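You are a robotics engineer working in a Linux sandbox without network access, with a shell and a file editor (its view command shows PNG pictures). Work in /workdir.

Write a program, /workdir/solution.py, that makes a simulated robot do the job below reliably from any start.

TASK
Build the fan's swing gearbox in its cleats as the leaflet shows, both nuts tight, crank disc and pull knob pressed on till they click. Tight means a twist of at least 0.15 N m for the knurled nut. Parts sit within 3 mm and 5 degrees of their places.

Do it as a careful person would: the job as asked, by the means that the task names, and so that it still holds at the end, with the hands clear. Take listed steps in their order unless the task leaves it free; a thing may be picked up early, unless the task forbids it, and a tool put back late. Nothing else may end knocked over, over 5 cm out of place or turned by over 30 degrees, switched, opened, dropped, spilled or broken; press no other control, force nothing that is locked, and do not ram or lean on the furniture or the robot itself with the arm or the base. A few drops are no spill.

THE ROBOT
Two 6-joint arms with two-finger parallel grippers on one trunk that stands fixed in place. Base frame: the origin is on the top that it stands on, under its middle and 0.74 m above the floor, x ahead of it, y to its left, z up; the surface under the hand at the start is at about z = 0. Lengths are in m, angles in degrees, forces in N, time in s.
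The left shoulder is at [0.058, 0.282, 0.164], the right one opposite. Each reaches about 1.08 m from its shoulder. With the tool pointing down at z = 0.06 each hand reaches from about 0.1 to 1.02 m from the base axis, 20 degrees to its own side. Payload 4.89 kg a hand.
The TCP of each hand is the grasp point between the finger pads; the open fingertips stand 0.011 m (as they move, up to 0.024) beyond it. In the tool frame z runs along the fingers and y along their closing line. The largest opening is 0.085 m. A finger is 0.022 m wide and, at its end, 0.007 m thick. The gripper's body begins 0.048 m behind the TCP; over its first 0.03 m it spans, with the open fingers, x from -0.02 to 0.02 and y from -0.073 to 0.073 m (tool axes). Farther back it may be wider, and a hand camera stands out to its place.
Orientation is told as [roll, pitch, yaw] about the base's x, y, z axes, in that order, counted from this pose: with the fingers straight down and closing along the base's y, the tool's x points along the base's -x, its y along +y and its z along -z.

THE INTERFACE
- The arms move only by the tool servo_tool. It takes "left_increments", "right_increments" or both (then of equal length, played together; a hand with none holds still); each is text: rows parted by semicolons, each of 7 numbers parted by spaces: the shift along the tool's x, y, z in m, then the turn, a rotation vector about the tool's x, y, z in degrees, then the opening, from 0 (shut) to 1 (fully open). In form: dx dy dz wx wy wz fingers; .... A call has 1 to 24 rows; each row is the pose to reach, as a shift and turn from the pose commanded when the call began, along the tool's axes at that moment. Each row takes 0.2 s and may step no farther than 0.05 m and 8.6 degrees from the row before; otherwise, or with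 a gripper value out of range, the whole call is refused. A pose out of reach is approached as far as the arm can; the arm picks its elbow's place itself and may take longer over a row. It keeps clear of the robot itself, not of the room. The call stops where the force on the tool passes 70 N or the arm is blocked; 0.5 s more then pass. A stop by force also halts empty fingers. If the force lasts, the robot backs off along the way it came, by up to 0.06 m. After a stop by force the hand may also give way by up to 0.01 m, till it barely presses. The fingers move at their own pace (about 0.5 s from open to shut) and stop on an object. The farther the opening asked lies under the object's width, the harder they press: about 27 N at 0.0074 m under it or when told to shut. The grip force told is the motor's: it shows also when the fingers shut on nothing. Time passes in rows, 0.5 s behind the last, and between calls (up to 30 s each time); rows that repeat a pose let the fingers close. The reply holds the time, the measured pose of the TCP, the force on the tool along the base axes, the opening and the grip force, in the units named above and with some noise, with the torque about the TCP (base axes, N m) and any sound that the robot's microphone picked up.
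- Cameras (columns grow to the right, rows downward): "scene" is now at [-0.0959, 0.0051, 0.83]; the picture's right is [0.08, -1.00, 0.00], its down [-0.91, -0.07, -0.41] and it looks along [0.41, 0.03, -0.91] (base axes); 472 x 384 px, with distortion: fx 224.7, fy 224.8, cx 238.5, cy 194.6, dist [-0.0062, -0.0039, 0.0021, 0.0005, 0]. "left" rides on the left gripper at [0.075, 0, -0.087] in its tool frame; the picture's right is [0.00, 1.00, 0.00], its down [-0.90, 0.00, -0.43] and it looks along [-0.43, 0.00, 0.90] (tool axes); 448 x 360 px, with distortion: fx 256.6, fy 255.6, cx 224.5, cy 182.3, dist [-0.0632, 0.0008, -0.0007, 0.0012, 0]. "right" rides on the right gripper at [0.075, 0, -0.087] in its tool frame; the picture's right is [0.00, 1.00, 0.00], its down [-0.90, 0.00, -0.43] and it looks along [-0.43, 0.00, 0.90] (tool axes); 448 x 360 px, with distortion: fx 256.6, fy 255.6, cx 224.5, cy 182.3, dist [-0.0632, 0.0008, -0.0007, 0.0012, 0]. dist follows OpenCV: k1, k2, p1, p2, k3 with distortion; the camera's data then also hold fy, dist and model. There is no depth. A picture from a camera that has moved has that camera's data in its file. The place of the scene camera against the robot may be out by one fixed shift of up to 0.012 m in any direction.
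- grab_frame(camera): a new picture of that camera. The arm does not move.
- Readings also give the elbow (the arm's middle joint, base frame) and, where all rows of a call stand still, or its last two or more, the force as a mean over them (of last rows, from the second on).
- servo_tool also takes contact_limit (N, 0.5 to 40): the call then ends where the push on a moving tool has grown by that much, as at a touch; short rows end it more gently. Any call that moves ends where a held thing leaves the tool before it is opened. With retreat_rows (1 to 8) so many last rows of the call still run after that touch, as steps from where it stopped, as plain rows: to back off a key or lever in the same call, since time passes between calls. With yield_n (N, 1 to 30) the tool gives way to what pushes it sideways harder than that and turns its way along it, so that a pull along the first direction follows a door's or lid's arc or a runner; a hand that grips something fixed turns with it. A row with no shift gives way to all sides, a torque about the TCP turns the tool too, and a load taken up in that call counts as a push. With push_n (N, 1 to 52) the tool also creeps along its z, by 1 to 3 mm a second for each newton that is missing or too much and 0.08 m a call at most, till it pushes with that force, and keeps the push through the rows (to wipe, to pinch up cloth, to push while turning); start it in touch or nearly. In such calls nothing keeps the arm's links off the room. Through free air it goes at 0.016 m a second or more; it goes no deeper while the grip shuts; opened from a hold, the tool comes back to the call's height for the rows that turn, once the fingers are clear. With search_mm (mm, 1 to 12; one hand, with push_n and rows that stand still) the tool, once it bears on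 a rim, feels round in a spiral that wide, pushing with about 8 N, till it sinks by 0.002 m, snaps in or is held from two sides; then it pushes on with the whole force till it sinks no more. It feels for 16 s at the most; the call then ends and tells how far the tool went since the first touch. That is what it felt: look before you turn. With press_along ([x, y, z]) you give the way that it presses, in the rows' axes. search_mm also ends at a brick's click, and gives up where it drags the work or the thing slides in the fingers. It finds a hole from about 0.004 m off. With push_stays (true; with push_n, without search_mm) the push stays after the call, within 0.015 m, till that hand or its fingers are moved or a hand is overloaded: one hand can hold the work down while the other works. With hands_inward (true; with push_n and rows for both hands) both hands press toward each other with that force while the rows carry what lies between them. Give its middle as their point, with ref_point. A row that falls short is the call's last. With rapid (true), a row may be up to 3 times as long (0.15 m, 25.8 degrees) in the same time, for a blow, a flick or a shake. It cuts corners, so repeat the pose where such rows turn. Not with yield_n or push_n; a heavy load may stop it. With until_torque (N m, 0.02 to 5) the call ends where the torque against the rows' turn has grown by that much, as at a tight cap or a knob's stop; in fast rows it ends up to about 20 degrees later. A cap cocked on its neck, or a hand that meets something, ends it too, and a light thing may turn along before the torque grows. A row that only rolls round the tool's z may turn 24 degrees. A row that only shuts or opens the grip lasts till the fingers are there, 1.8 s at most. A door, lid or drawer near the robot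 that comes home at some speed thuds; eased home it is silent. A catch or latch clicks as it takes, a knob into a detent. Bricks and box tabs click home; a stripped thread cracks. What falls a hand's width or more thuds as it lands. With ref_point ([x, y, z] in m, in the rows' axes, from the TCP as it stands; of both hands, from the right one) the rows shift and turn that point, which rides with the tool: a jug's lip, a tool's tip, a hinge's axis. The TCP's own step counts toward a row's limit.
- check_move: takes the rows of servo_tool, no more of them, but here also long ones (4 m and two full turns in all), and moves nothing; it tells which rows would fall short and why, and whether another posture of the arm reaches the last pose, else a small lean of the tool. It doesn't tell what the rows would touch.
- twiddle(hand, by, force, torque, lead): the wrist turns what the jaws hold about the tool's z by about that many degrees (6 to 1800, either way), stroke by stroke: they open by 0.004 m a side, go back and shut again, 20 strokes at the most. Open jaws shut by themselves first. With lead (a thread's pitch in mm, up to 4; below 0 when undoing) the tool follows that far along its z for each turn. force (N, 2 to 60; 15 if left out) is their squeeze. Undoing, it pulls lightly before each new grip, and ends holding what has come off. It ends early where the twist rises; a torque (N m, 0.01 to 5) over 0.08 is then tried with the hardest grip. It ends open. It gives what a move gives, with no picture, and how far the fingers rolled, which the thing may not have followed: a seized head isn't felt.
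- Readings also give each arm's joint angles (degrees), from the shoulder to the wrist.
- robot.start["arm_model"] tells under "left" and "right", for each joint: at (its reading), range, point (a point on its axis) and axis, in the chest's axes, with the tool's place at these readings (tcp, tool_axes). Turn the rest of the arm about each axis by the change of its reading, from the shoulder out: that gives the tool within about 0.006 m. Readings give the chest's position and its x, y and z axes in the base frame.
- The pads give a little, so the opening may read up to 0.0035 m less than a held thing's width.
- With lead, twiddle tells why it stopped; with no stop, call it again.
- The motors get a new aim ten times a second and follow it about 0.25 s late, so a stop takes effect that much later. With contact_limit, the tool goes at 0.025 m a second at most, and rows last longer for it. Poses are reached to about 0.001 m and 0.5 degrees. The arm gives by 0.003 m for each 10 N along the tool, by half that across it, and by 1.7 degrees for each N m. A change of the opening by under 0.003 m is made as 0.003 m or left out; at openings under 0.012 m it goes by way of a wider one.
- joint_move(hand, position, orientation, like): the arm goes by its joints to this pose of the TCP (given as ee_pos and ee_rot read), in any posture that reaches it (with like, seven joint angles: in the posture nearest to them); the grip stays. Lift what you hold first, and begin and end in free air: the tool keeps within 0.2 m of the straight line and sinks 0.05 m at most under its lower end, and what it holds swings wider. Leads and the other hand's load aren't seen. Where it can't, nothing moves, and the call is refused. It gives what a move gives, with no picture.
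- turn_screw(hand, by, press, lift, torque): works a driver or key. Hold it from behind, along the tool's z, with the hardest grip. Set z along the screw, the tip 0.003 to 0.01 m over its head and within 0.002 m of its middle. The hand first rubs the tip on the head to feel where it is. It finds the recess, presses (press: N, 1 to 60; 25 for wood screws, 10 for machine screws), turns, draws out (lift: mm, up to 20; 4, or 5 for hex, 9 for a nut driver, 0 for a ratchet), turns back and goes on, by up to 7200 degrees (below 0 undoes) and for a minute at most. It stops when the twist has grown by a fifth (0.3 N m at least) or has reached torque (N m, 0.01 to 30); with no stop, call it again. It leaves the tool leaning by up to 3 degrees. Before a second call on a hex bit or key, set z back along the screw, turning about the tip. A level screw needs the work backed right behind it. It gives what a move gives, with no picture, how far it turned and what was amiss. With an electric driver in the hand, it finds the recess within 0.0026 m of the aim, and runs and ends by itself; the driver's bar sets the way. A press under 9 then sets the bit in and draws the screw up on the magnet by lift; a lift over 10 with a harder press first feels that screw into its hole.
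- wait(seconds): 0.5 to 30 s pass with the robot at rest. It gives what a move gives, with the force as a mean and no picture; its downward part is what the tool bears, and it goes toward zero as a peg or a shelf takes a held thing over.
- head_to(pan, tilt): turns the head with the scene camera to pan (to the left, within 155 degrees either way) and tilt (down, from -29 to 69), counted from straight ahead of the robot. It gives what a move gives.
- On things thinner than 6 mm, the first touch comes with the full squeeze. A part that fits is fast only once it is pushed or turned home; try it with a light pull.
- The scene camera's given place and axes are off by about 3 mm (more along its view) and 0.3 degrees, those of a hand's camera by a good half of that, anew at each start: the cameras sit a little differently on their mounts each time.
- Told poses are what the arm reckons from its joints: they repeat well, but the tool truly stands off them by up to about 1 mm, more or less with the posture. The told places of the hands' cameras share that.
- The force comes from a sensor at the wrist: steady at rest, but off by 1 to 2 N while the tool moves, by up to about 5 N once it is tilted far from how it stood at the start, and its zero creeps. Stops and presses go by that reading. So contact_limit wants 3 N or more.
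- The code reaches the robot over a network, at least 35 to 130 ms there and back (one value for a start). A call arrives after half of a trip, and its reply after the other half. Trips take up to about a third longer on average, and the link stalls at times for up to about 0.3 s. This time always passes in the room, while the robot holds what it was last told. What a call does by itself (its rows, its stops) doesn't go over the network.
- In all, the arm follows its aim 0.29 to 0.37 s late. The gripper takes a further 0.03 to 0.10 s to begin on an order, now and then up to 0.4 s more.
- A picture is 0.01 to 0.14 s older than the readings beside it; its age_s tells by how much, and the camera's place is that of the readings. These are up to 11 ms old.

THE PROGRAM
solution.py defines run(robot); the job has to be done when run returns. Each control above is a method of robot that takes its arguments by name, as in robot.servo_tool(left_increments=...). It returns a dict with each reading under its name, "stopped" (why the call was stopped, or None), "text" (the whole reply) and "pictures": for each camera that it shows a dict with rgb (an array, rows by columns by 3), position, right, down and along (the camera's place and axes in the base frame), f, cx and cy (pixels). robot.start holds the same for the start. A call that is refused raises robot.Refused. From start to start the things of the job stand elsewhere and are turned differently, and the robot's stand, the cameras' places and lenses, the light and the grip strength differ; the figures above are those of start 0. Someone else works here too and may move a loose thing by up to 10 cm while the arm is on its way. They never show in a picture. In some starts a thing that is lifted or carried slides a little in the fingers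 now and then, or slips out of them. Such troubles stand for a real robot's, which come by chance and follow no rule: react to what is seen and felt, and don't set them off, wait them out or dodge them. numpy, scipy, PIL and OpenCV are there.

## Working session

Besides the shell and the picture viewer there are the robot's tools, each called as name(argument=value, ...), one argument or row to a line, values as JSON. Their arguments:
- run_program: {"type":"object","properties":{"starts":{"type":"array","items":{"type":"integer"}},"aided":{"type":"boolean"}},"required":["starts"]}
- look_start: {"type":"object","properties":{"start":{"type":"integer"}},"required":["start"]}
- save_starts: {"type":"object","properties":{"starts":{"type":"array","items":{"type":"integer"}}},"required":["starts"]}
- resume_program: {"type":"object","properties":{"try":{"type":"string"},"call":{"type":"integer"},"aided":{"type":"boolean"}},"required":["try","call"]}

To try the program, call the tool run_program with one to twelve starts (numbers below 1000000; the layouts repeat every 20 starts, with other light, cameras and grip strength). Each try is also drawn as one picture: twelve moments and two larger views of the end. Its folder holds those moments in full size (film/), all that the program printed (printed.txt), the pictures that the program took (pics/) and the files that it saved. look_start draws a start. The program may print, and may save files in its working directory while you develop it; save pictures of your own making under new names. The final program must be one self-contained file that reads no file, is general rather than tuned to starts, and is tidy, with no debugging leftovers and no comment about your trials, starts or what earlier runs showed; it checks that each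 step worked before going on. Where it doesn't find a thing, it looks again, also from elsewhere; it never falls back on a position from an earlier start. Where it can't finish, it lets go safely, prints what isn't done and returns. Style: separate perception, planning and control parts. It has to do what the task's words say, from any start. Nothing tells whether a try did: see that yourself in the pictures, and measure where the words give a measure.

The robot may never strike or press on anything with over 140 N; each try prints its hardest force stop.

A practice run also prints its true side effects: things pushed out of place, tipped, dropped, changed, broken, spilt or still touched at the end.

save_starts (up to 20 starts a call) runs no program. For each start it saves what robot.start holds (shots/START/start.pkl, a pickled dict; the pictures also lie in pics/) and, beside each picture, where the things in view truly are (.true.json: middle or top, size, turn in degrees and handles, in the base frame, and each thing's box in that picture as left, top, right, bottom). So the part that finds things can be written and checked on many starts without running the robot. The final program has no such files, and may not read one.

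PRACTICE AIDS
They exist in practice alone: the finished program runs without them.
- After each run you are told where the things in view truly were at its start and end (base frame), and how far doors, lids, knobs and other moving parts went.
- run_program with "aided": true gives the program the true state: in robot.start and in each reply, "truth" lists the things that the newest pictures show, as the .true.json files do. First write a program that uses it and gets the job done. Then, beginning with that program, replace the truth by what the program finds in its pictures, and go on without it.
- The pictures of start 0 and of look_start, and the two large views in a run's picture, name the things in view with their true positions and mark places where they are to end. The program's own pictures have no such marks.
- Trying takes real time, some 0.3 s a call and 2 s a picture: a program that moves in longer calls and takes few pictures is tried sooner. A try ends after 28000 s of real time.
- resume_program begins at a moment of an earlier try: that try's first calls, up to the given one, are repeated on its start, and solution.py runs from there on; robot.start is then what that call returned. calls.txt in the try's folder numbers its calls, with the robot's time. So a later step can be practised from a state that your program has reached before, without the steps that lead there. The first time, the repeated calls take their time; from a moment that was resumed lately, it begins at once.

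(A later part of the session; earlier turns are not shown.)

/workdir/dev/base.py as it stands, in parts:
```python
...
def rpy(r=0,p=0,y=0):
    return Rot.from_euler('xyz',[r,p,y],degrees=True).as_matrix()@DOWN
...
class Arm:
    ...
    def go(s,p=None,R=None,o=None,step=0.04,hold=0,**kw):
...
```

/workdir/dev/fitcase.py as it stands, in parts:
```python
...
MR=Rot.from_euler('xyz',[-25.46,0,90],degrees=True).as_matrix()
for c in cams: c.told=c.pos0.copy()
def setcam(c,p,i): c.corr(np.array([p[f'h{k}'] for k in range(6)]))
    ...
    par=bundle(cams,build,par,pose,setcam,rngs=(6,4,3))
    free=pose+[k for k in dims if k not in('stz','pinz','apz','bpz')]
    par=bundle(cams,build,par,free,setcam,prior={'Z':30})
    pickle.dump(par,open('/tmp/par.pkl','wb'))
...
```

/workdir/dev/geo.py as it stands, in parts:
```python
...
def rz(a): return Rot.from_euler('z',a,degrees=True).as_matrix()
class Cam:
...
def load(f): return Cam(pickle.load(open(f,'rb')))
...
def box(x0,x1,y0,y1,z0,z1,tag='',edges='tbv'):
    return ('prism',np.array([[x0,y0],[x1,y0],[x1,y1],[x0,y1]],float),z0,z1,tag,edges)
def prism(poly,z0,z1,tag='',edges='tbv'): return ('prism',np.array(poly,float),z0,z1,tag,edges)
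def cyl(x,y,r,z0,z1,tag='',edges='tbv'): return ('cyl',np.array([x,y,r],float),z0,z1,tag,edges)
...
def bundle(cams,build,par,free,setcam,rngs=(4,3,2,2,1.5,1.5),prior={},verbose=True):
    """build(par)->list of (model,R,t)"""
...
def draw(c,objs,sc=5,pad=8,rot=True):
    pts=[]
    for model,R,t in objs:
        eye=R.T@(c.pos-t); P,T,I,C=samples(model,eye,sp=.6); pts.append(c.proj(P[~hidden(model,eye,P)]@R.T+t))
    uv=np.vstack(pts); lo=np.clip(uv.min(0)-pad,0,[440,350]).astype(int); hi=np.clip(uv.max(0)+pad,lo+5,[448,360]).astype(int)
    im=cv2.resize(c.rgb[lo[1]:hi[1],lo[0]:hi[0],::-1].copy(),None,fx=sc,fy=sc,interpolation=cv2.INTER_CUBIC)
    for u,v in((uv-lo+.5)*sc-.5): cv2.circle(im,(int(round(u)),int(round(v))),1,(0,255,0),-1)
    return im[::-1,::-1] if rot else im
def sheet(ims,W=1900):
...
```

```bash
cd /workdir; cat > /tmp/t.py <<'E'
import sys,glob; sys.path.insert(0,'dev')
from geo import *
np.set_printoptions(precision=2,suppress=True)
MR=Rot.from_euler('xyz',[-25.46,0,90],degrees=True).as_matrix()
for f in sorted(glob.glob('runs/004_start0/*.pkl')):
    c=load(f); tR=c.R@MR.T; print(f[16:],c.tp,c.pos-(c.tp+tR@[75,0,-87]), Rot.from_matrix(c.tR.T@tR).as_rotvec(degrees=True))
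for i in range(10):
    s=pickle.load(open(f'shots/{i}/start.pkl','rb'))
    for a in('left','right'):
        c=Cam(dict(pic=s['pictures'][a],pos=s[a+'_ee_pos'],rot=s[a+'_ee_rot'],w=0));tR=c.R@MR.T; print(i,a,c.pos-(c.tp+tR@[75,0,-87]),np.array(s['arm_model'][a]['tcp'])*1000+np.array(s['chest position'])*1000-c.tp,c.c,c.f,c.dist)
E
python3 /tmp/t.py
sed -i "s/free=pose+\[k/free=[k for k in pose if k!='Z']+[k/; s/^    par=bundle(cams,build,par,free,setcam,prior={'Z':30})/    par['Z']=24; par=bundle(cams,build,par,free,setcam,prior={k:.5 for k in dims})/; s/^    for c in cams: c.pos0=.*//" dev/fitcase.py
sed -i "s/^for c in cams: c.told=c.pos0.copy()/for c in cams: c.pos0=c.tp+c.R0@MR.T@[75,0,-87]/" dev/fitcase.py; python3 dev/fitcase.py
```

```text
case0.pkl [272.4 -34.9  99.2] [-0.24  1.22  0.24] [ 0.02 -0.01 -0.04]
case1.pkl [246.2 -34.7 102. ] [-0.29  1.43  0.19] [ 0.03  0.03 -0.03]
case2.pkl [242.3 -38.8 102. ] [-0.39  0.85  0.13] [ 0.03 -0.   -0.01]
case3.pkl [242.1  15.  120.4] [-0.27  1.18  0.2 ] [-0.02 -0.07 -0.01]
case4.pkl [242.  -30.6 101.5] [-0.41  1.06  0.38] [ 0.04 -0.01 -0.04]
case5.pkl [192.8 -34.9 120.2] [-0.61  1.26  0.28] [-0.05  0.02 -0.04]
cover0.pkl [ 347.3 -184.5   99.3] [ 0.35 -0.4  -0.24] [-0.    0.05 -0.04]
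cover1.pkl [ 291.1 -184.6  111.1] [ 0.04 -0.28 -0.05] [ 0.04 -0.   -0.03]
cover2.pkl [ 316.6 -226.4  123.8] [-0.05 -0.66 -0.  ] [-0.   -0.05  0.01]
gear0.pkl [357.2 125.7  99.5] [-0.04  0.85  0.35] [ 0.04 -0.01 -0.01]
gear1.pkl [330.7 125.9 101.9] [-0.41  1.42  0.54] [-0.03  0.04  0.01]
gear2.pkl [285.1 125.4 113.5] [-0.39  0.98  0.21] [ 0.    0.01 -0.01]
knob0.pkl [ 247.  -219.5   89.6] [ 0.35 -0.56 -0.16] [ 0.02 -0.01  0.02]
knob1.pkl [ 227.4 -219.6   88.8] [ 0.1  -0.26  0.09] [ 0.    0.04 -0.  ]
knob2.pkl [ 185.1 -219.4  137.3] [-0.12 -0.51 -0.14] [-0.04  0.01 -0.07]
knob3.pkl [ 193.5 -227.5  197.4] [ 0.05 -0.66 -0.23] [-0.01 -0.01 -0.04]
wheel0.pkl [276.9 185.4  79.2] [-0.06  0.97  0.35] [-0.03 -0.01 -0.01]
wheel1.pkl [246.9 175.2  78.1] [-0.48  0.99  0.31] [ 0.01 -0.01 -0.07]
wheel2.pkl [246.4 211.1  91.4] [-0.08  1.1   0.09] [ 0.03  0.01 -0.02]
worm0.pkl [257.2  95.5  84.3] [ 0.13  0.96 -0.03] [ 0.02 -0.05 -0.03]
worm1.pkl [235.   95.5  88. ] [-0.34  1.15  0.14] [-0.01 -0.   -0.01]
worm2.pkl [226.7 121.7  96.5] [-0.05  1.09  0.09] [ 0.02  0.03 -0.04]
worm3.pkl [220.2 112.3 159.7] [-0.38  1.11  0.28] [-0.03  0.01 -0.04]
0 left [-0.49  1.12  0.11] [-0.1 -0.1 -0.2] [224.5 182.3] [256.6 255.6] [-0.06  0.   -0.    0.    0.  ]
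0 right [ 0.1  -0.07  0.2 ] [ 0.  -0.1  0. ] [224.5 182.3] [256.6 255.6] [-0.06  0.   -0.    0.    0.  ]
1 left [ 0.64 -0.43  0.12] [0.  0.  0.2] [224.5 182.3] [256.6 255.6] [-0.06  0.   -0.    0.    0.  ]
1 right [-0.27 -0.18 -0.09] [ 0.1  0.1 -0.1] [224.5 182.3] [256.6 255.6] [-0.06  0.   -0.    0.    0.  ]
2 left [ 0.39 -0.37  0.16] [-0.2  0.  -0.1] [224.5 182.3] [256.6 255.6] [-0.06  0.   -0.    0.    0.  ]
2 right [-0.2   0.12  0.1 ] [ 0.  -0.1  0.1] [224.5 182.3] [256.6 255.6] [-0.06  0.   -0.    0.    0.  ]
3 left [0.51 0.01 0.13] [0.1 0.1 0.3] [224.5 182.3] [256.6 255.6] [-0.06  0.   -0.    0.    0.  ]
3 right [-0.62  0.12 -0.21] [0.1 0.1 0.3] [224.5 182.3] [256.6 255.6] [-0.06  0.   -0.    0.    0.  ]
4 left [0.45 1.03 0.23] [ 0.3  0.  -0.2] [224.5 182.3] [256.6 255.6] [-0.06  0.   -0.    0.    0.  ]
4 right [ 0.04 -0.21  0.32] [0.1 0.1 0.1] [224.5 182.3] [256.6 255.6] [-0.06  0.   -0.    0.    0.  ]
5 left [ 0.71  0.88 -0.11] [ 0.2 -0.2 -0.3] [224.5 182.3] [256.6 255.6] [-0.06  0.   -0.    0.    0.  ]
5 right [-0.27 -0.32 -0.27] [-0.2 -0.2 -0.1] [224.5 182.3] [256.6 255.6] [-0.06  0.   -0.    0.    0.  ]
6 left [0.32 0.72 0.12] [0.1 0.  0. ] [224.5 182.3] [256.6 255.6] [-0.06  0.   -0.    0.    0.  ]
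6 right [-0.36 -0.23 -0.25] [ 0.   0.  -0.2] [224.5 182.3] [256.6 255.6] [-0.06  0.   -0.    0.    0.  ]
7 left [ 0.94 -0.28  0.33] [0.3 0.1 0. ] [224.5 182.3] [256.6 255.6] [-0.06  0.   -0.    0.    0.  ]
7 right [-0.19 -0.06  0.07] [ 0.3  0.1 -0.1] [224.5 182.3] [256.6 255.6] [-0.06  0.   -0.    0.    0.  ]
8 left [-0.78 -0.47  0.3 ] [ 0.1 -0.1  0.3] [224.5 182.3] [256.6 255.6] [-0.06  0.   -0.    0.    0.  ]
8 right [0.11 0.44 0.01] [ 0.1 -0.1  0.3] [224.5 182.3] [256.6 255.6] [-0.06  0.   -0.    0.    0.  ]
9 left [-0.62 -0.59  0.17] [-0.2  0.   0. ] [224.5 182.3] [256.6 255.6] [-0.06  0.   -0.    0.    0.  ]
9 right [ 0.08  0.42 -0.06] [0.  0.  0.1] [224.5 182.3] [256.6 255.6] [-0.06  0.   -0.    0.    0.  ]
n 7061 med 0.32 cost 893.1
{'X': 242.53, 'Y': -34.63, 'Z': 23.65, 'A': -89.91, 'h0': 1.13, 'h1': 1.07, 'h2': 1.2, 'h3': -0.11, 'h4': 0.29, 'h5': 0.16}
n 6828 med 0.142 cost 124.8
{'X': 242.57, 'Y': -34.74, 'A': -90.0, 'h0': 1.62, 'h1': 0.98, 'h2': 0.08, 'h3': -0.18, 'h4': 0.16, 'h5': 0.23, 'cl': 48.11, 'cy0': 29.61, 'cy1': 41.59, 'ch': 8.63, 'cx0': 64.82, 'cx1': 76.72, 'cs': 21.75, 'rx0': -47.09, 'rx1': 47.12, 'rt': 2.51, 'pz': 3.8, 'rz': 11.77, 'colx': 55.18, 'colr': 6.49, 'colz': 39.06, 'str': 2.54, 'wx': -31.53, 'sl': 3.42, 'sw': 10.93, 'sy': 19.05, 'st': 4.41, 'sz0': 17.0, 'sz': 22.91, 'px': 7.93, 'pr': 1.47, 'ax': -8.61, 'ar': 3.28, 'az': 4.22, 'apr': 1.28, 'bx': 17.95, 'br': 7.31, 'bpr': 2.49}
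n 6810 med 0.142 cost 124.7
{'X': 242.57, 'Y': -34.73, 'Z': 24.0, 'A': -90.0, 'h0': 1.62, 'h1': 0.98, 'h2': 0.08, 'h3': -0.18, 'h4': 0.16, 'h5': 0.23}
n 6814 med 0.142 cost 124.9
{'X': 242.57, 'Y': -34.73, 'Z': 24.0, 'A': -90.0, 'h0': 1.62, 'h1': 0.99, 'h2': 0.08, 'h3': -0.18, 'h4': 0.15, 'h5': 0.23}
```

View /tmp/a.png

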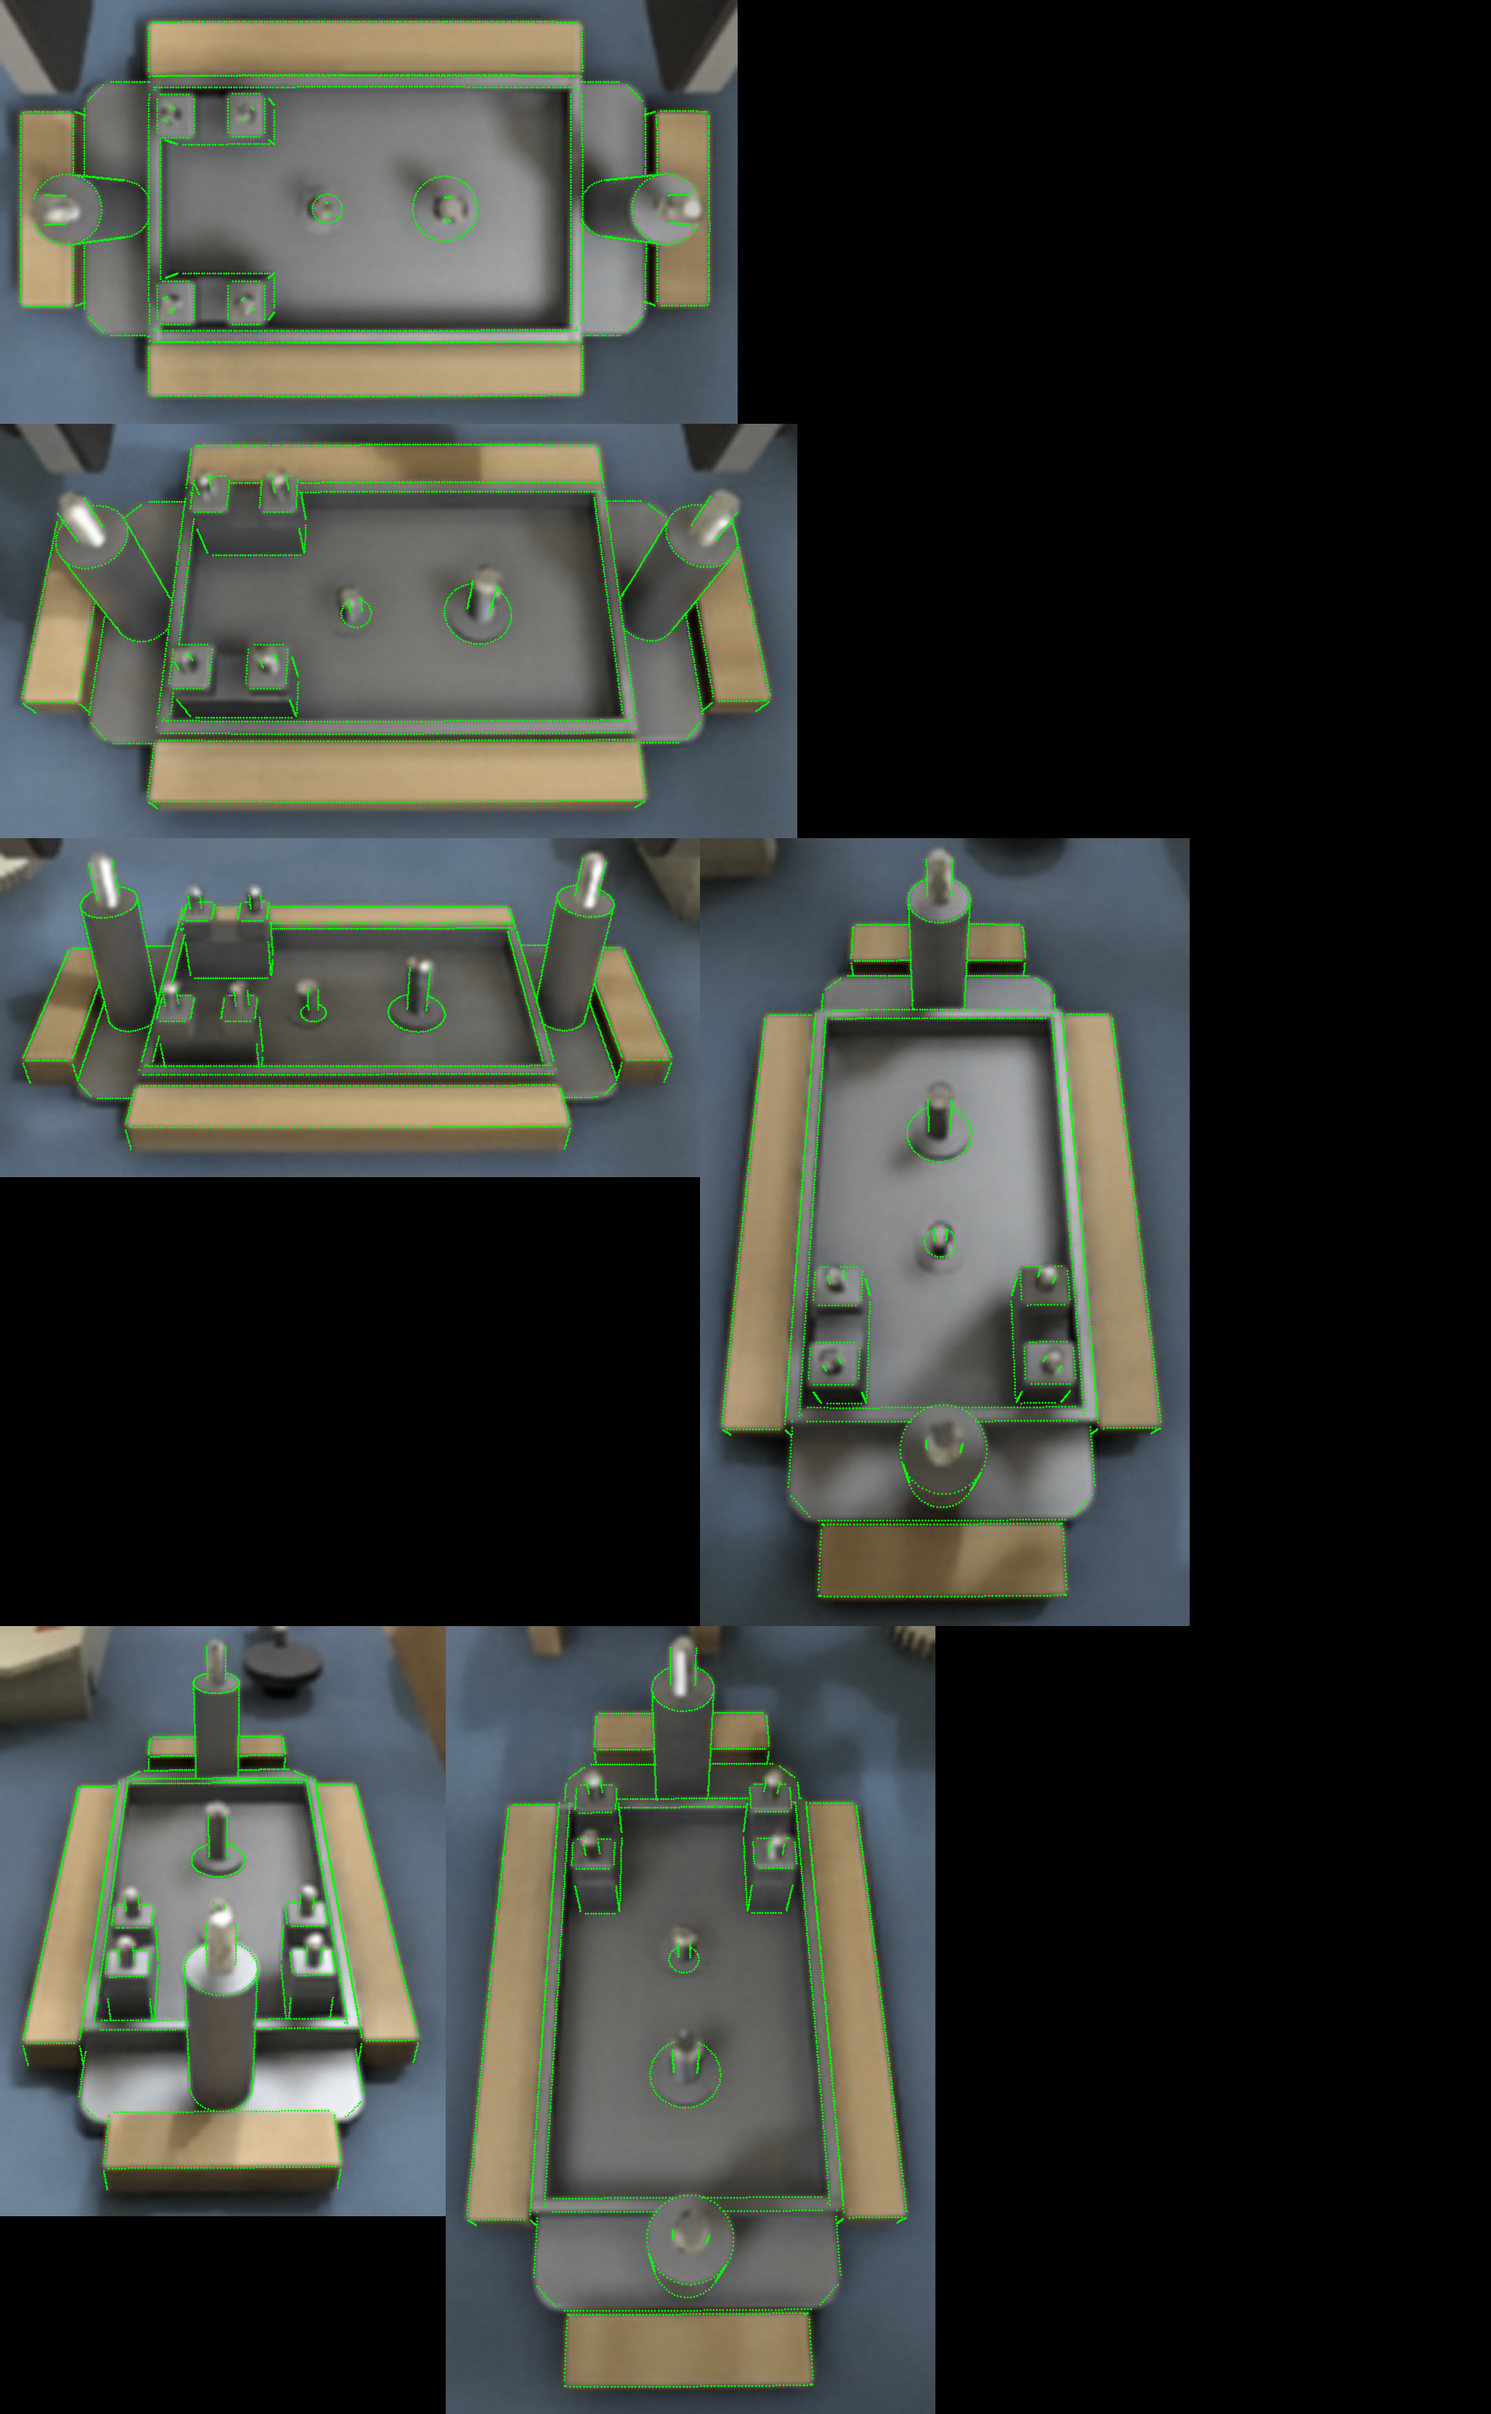

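```bash
cd /workdir; cat > dev/fitparts.py <<'E'
import sys; sys.path.insert(0,'dev')
from fitcase import *
cp=pickle.load(open('/tmp/par.pkl','rb'))
def L(*n):
    cs=[load(r+x+'.pkl') for x in n]
    for c in cs: c.pos0=c.tp+c.R0@MR.T@[75,0,-87]
    return cs
H={f'h{k}':cp[f'h{k}'] for k in range(6)}
ims=[]
def part(name,cs,mk,dims,xy,fixed=(),H=H,R=rz(-90),Z=24,show=(0,1),sc=7,extra=[]):
    par=dict(dims,X=xy[0],Y=xy[1],A=0,**H)
    b=lambda p:[(mk(type('G',(),p)),rz(p['A'])@R,np.array([p['X'],p['Y'],Z]))]
    print(name)
    par=bundle(cs,b,par,['X','Y']+extra,setcam,rngs=(4,3),verbose=False)
    par=bundle(cs,b,par,['X','Y']+extra+[k for k in dims if k not in fixed],setcam,rngs=(3,2,2,1.5,1.5),prior={k:.3 for k in dims})
    for k in show: ims.append(draw(cs[k],b(par),sc=sc,pad=4))
part('post',cams,lambda g:[cyl(0,0,g.r,3.8,g.z,edges='t'),cyl(0,0,g.pr,g.z,g.pz,edges='v')],dict(r=5,z=4.5,pr=2,pz=13),(242.57,-34.74+9.5),show=(5,),fixed=('pz',))
part('block',L('worm1','worm2','gear0','gear1','gear2','wheel0','wheel1'),lambda g:[box(-g.a,g.a,-g.b,g.b,0,g.h,edges='tv'),cyl(-g.p,0,g.r,g.h,g.h,edges='t'),cyl(g.p,0,g.r,g.h,g.h,edges='t')],dict(a=11.5,b=5,h=11,p=7.5,r=2.3),(262,150),show=(1,4))
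part('gear',L('worm1','worm2','gear0','gear1','gear2'),lambda g:[cyl(0,0,g.r,0,g.h,edges='t'),cyl(0,0,g.r1,g.h,g.h1),cyl(0,0,g.r2,g.h1,g.h2,edges='tv')],dict(r=20.5,h=5,r1=6.5,h1=33,r2=4,h2=45),(322,90),show=(1,4),sc=5)
part('spindle',L('worm1','gear0','gear1','gear2','wheel1'),lambda g:[cyl(0,0,g.r,0,g.h,edges='tv'),cyl(0,0,g.r1,g.h,g.h1,edges='tv')],dict(r=6.5,h=10,r1=3,h1=52),(327,160),show=(3,4))
part('wheel',L('worm0','gear0','wheel0','wheel1','wheel2'),lambda g:[cyl(0,0,g.r,0,g.h,edges='tv'),cyl(0,0,g.r1,g.h,g.h1),cyl(0,0,g.r2,g.h1,g.h1,edges='t')],dict(r=14,h=9,r1=7,h1=15,r2=3),(217,220),show=(3,4),sc=6)
part('ring',L('worm0','gear0','gear1','wheel0','wheel1','wheel2'),lambda g:[cyl(0,0,g.r,0,g.h),cyl(0,0,g.r2,g.h,g.h,edges='t')],dict(r=10,h=8,r2=3),(287,220),show=(5,))
part('worm',L('worm0','worm1','worm2','case0','wheel0'),lambda g:[cyl(0,g.z,g.r,-g.l,g.l),cyl(0,g.z,g.r1,g.a,g.b,edges='v')],dict(z=15,r=3,l=36,r1=6,a=-12,b=12),(227,85),R=np.array([[0,0,1],[1,0,0],[0,1,0.]]),show=(2,),fixed=('a','b'))
def cradle(g): return [box(s*g.a,s*g.b,t*g.c-g.d,t*g.c+g.d,0,g.h,edges='tv') if s>0 else box(-g.b,-g.a,t*g.c-g.d,t*g.c+g.d,0,g.h,edges='tv') for s in(-1,1) for t in(-1,1)]
part('cradle',L('worm0','worm1','worm2','case0','wheel0'),cradle,dict(a=3.5,b=14,c=22,d=4,h=16),(227,85),show=(1,),sc=4)
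# right arm
cs=L('cover0','cover1','cover2','knob0','knob1','knob2','knob3')
p=dict(cp,**{f'h{k}':0 for k in range(6)})
p=bundle(cs,build,p,[k for k in pose if k!='Z'],setcam,rngs=(6,4,3,2,1.5)); HR={f'h{k}':p[f'h{k}'] for k in range(6)}
part('nut',cs,lambda g:[cyl(0,0,g.r,g.h0,g.h),cyl(0,0,g.r2,g.h,g.h,edges='t')],dict(r=11.3,h0=3,h=13,r2=2.6),(207,-285),H=HR,show=(4,5))
part('knob',cs,lambda g:[cyl(0,0,g.r,g.h0,g.h),cyl(0,0,g.r2,0,g.h0,edges='bv')],dict(r=9.5,h0=22,h=31,r2=5.5),(217,-220),H=HR,show=(2,5))
part('disc',cs,lambda g:[cyl(0,0,g.r,g.h0,g.h),cyl(0,0,g.r2,0,g.h0,edges='bv'),cyl(g.px,0,g.pr,g.h,22,edges='tv')],dict(r=15,h0=10,h=14,r2=7,px=9,pr=2.5),(217,-160),H=HR,show=(2,5))
def cover(g): return [prism([(g.a,-g.e),(g.a,g.e),(g.c,g.b),(-g.c,g.b),(-g.a,g.e),(-g.a,-g.e),(-g.c,-g.b),(g.c,-g.b)],g.h0,g.h,edges='t'),box(-g.c2,g.c2,-g.b,g.b,0,g.h0,edges='bv')]+[cyl(x,0,r_,g.h,g.h,edges='t') for x,r_ in((-g.sx,g.sr),(g.sx,g.sr),(g.ax,g.ar),(g.bx,g.br))]+[prism([(g.tx,g.ty),(g.tx+g.tw,g.ty1),(g.tx-g.tw,g.ty1)],g.h,g.h,edges='t')]
part('cover',L('cover0','cover1','cover2','knob2'),cover,dict(a=64,e=10,c=47,b=29,h0=27,h=30,c2=47,sx=55,sr=3,ax=-9.5,ar=3.3,bx=18,br=4.3,tx=-32,ty=-22,tw=5,ty1=-12),(410,-223),H=HR,R=rz(-82),show=(0,2),sc=3,extra=['A'])
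cv2.imwrite('/tmp/a.png',sheet(ims))
E
python3 dev/fitparts.py
```

```text
post
n 118 med 0.15 cost 3.2
{'X': 242.16, 'Y': -25.86, 'r': 4.29, 'z': 2.33, 'pr': 1.64}
block
n 487 med 0.23 cost 14.8
{'X': 262.2, 'Y': 150.44, 'a': 11.56, 'b': 5.14, 'h': 11.26, 'p': 7.49, 'r': 2.42}
gear
n 498 med 0.424 cost 22.4
{'X': 322.0, 'Y': 90.39, 'r': 21.68, 'h': 5.53, 'r1': 6.98, 'h1': 0.3, 'r2': 4.0, 'h2': 0.99}
spindle
n 129 med 0.212 cost 4.3
{'X': 328.22, 'Y': 160.59, 'r': 6.39, 'h': 9.39, 'r1': 3.0, 'h1': 0.68}
wheel
n 364 med 0.256 cost 11.6
{'X': 217.16, 'Y': 220.56, 'r': 13.95, 'h': 9.46, 'r1': 8.02, 'h1': 1.01, 'r2': 3.0}
ring
n 484 med 0.303 cost 16.0
{'X': 287.2, 'Y': 220.52, 'r': 9.92, 'h': 7.98, 'r2': 3.05}
worm
n 485 med 0.28 cost 16.9
{'X': 227.34, 'Y': 85.53, 'z': 15.58, 'r': 2.57, 'l': 35.64, 'r1': 6.29}
cradle
n 721 med 0.204 cost 17.3
{'X': 227.24, 'Y': 85.39, 'a': 3.93, 'b': 13.89, 'c': 21.98, 'd': 3.92, 'h': 16.21}
n 3506 med 0.162 cost 70.5
{'X': 241.87, 'Y': -34.51, 'A': -90.04, 'h0': 1.36, 'h1': 1.4, 'h2': 0.27, 'h3': -0.2, 'h4': 0.01, 'h5': 0.17}
nut
n 522 med 0.262 cost 16.3
{'X': 206.45, 'Y': -284.39, 'r': 10.79, 'h0': 1.59, 'h': 13.04, 'r2': 2.6}
knob
n 501 med 0.162 cost 11.5
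{'X': 216.63, 'Y': -219.77, 'r': 9.42, 'h0': 1.28, 'h': 29.8, 'r2': 5.5}
disc
n 749 med 0.147 cost 15.6
{'X': 216.59, 'Y': -159.69, 'r': 14.82, 'h0': 1.51, 'h': 13.82, 'r2': 7.0, 'px': 10.59, 'pr': 2.43}
cover
n 1074 med 0.113 cost 12.5
{'X': 409.2, 'Y': -222.37, 'A': -0.04, 'a': 64.08, 'e': 9.16, 'c': 47.1, 'b': 29.11, 'h0': 1.32, 'h': 29.6, 'c2': 46.67, 'sx': 54.99, 'sr': 2.79, 'ax': -9.91, 'ar': 3.32, 'bx': 18.16, 'br': 4.35, 'tx': -31.42, 'ty': -22.74, 'tw': 5.19, 'ty1': -11.8}
```

View /tmp/a.png

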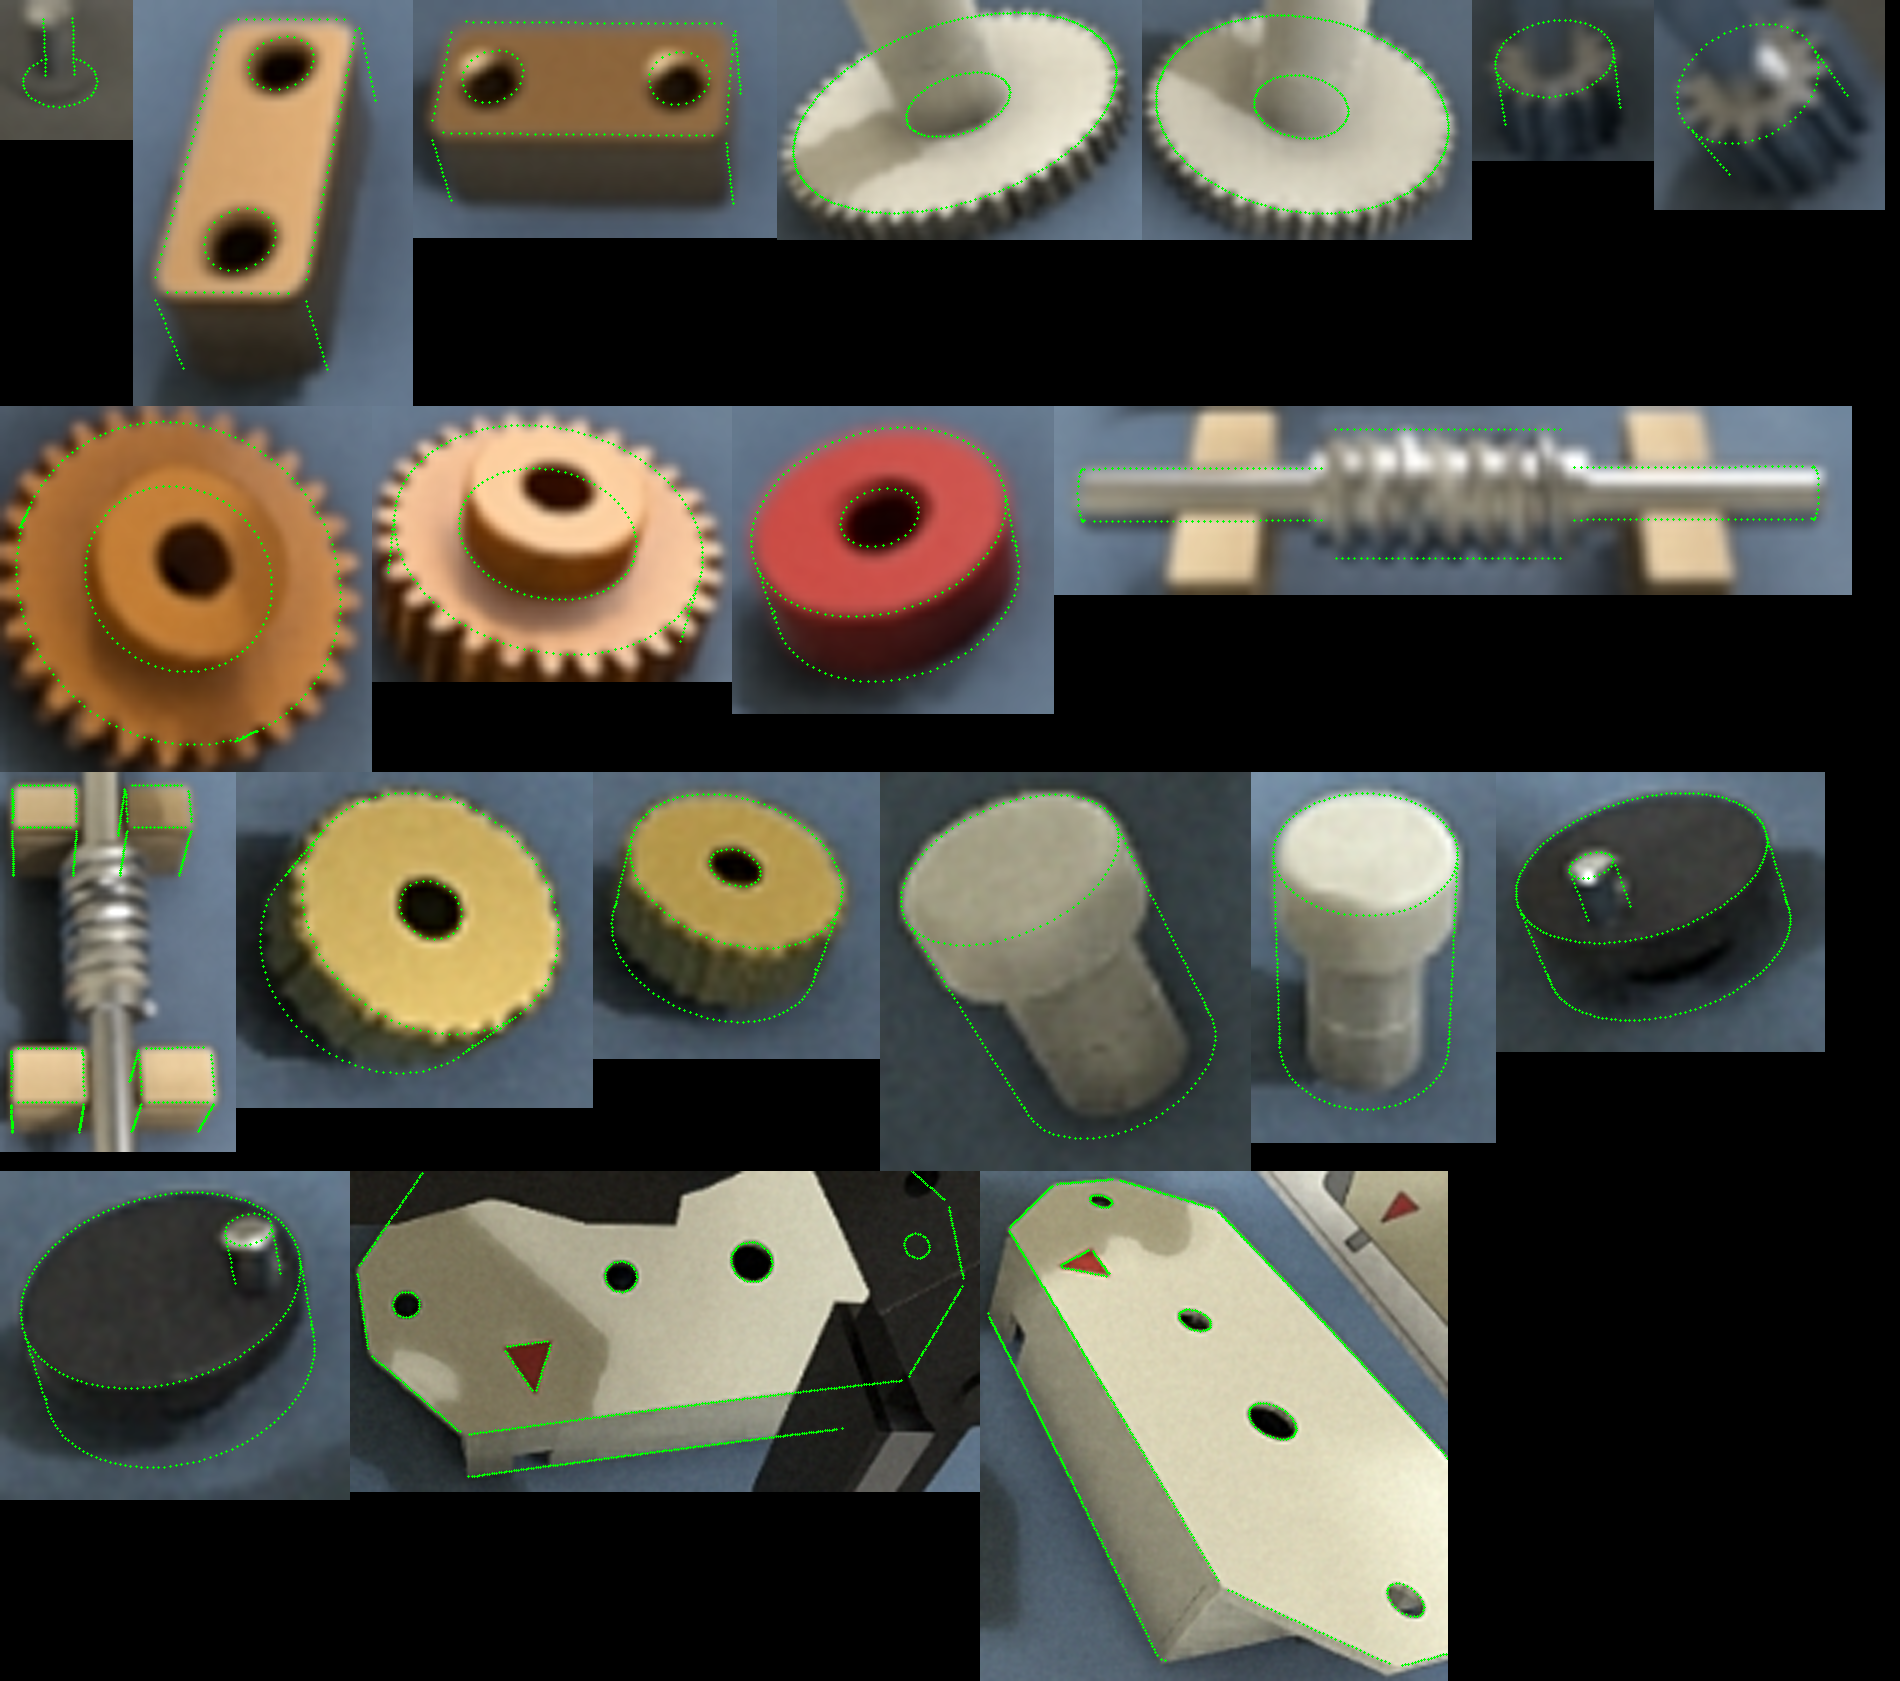

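```bash
cd /workdir; python3 - <<'E'
import re
s=open('dev/fitparts.py').read()
s=re.sub(r'g\.h([012])',r'g.z\1',s); s=re.sub(r',h([012])=',r',z\1=',s)
s=s.replace("(242.57,-34.74+9.5)","(242.57,-34.74+10)").replace("ims.append(draw(cs[k],b(par),sc=sc,pad=4))","\n        if name in('gear','spindle','wheel','nut','knob','disc','post'): ims.append(draw(cs[k],b(par),sc=5,pad=6))")
open('dev/fitparts.py','w').write(s)
E
python3 dev/fitparts.py | grep -A2 -E "^(post|gear|spindle|wheel|nut|knob|disc|cover)"
cat > dev/e3.py <<'E'
def chk(A,p,R):
    rv=Rot.from_matrix(A.R.T@R).as_rotvec(degrees=True)
    mid=np.array([p[0],p[1],0.25])
    txt=';'.join(' '.join('%.5f'%v for v in [*(A.R.T@(q-A.p)),*rv,1]) for q in (mid,np.array(p)))
    return A.r.check_move(**{A.side+'_increments':txt})
def run(robot):
    L=Arm(robot,'left'); Rr=Arm(robot,'right')
    L.go([0.45,0.5,0.3]); Rr.go([0.45,-0.5,0.3])
    first=1
    for A in (L,Rr):
        for p in [(0.157,-0.235),(0.207,-0.285),(0.167,-0.17),(0.192,0.015),(0.157,0.2),(0.167,0.27),(0.217,0.32),(0.217,0.22),(0.12,0.1),(0.12,-0.1)]:
            for y in (0,90,-90):
                r=chk(A,[*p,0.05],rpy(0,0,y))
                if first: print(r); first=0
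                print(A.side,p,y,r['text'][:260])
    for p in [(0.242,-0.035),(0.227,0.085),(0.207,0.15),(0.217,0.22),(0.167,0.27),(0.217,0.32)]:
        r=Rr.go([*p,0.13]); print(p,r['right_ee_pos'],r['right_elbow'],r['right_joint angles'])
    Rr.go([0.3,0,0.25]); Rr.go([0.45,-0.5,0.3])
    for p in [(0.327,0.16),(0.242,-0.035),(0.207,-0.285),(0.157,-0.235),(0.192,0.015),(0.227,0.085),(0.207,0.15),(0.217,0.22)]:
        r=L.go([*p,0.13]); print(p,r['left_ee_pos'],r['left_elbow'],r['left_joint angles'])
E
cat dev/base.py dev/e3.py > solution.py
```

```text
post
n 129 med 0.169 cost 3.2
{'X': 242.51, 'Y': -24.25, 'r': 5.47, 'z': 3.19, 'pr': 1.83}
--
gear
n 837 med 0.351 cost 34.0
{'X': 322.64, 'Y': 90.24, 'r': 22.06, 'h': 6.12, 'r1': 7.08, 'z1': 32.61, 'r2': 4.02, 'z2': 43.91}
spindle
n 341 med 0.163 cost 8.4
{'X': 327.37, 'Y': 160.44, 'r': 6.61, 'h': 10.47, 'r1': 3.01, 'z1': 50.15}
wheel
n 559 med 0.217 cost 15.7
{'X': 217.15, 'Y': 220.51, 'r': 13.95, 'h': 9.35, 'r1': 7.91, 'z1': 15.29, 'r2': 3.06}
--
nut
n 517 med 0.25 cost 14.9
{'X': 206.43, 'Y': -284.57, 'r': 10.86, 'z0': 4.02, 'h': 13.05, 'r2': 2.65}
knob
n 550 med 0.181 cost 12.0
{'X': 216.6, 'Y': -219.67, 'r': 9.45, 'z0': 21.94, 'h': 29.78, 'r2': 6.23}
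disc
n 718 med 0.151 cost 13.7
{'X': 216.64, 'Y': -159.75, 'r': 14.85, 'z0': 9.49, 'h': 13.78, 'r2': 7.22, 'px': 10.65, 'pr': 2.41}
cover
n 1227 med 0.121 cost 15.8
{'X': 409.17, 'Y': -222.4, 'A': -0.07, 'a': 64.13, 'e': 9.14, 'c': 47.09, 'b': 29.11, 'z0': 27.0, 'h': 29.6, 'c2': 46.93, 'sx': 55.03, 'sr': 2.79, 'ax': -9.97, 'ar': 3.32, 'bx': 18.11, 'br': 4.34, 'tx': -31.47, 'ty': -22.71, 'tw': 5.19, 'ty1': -11.8}
```

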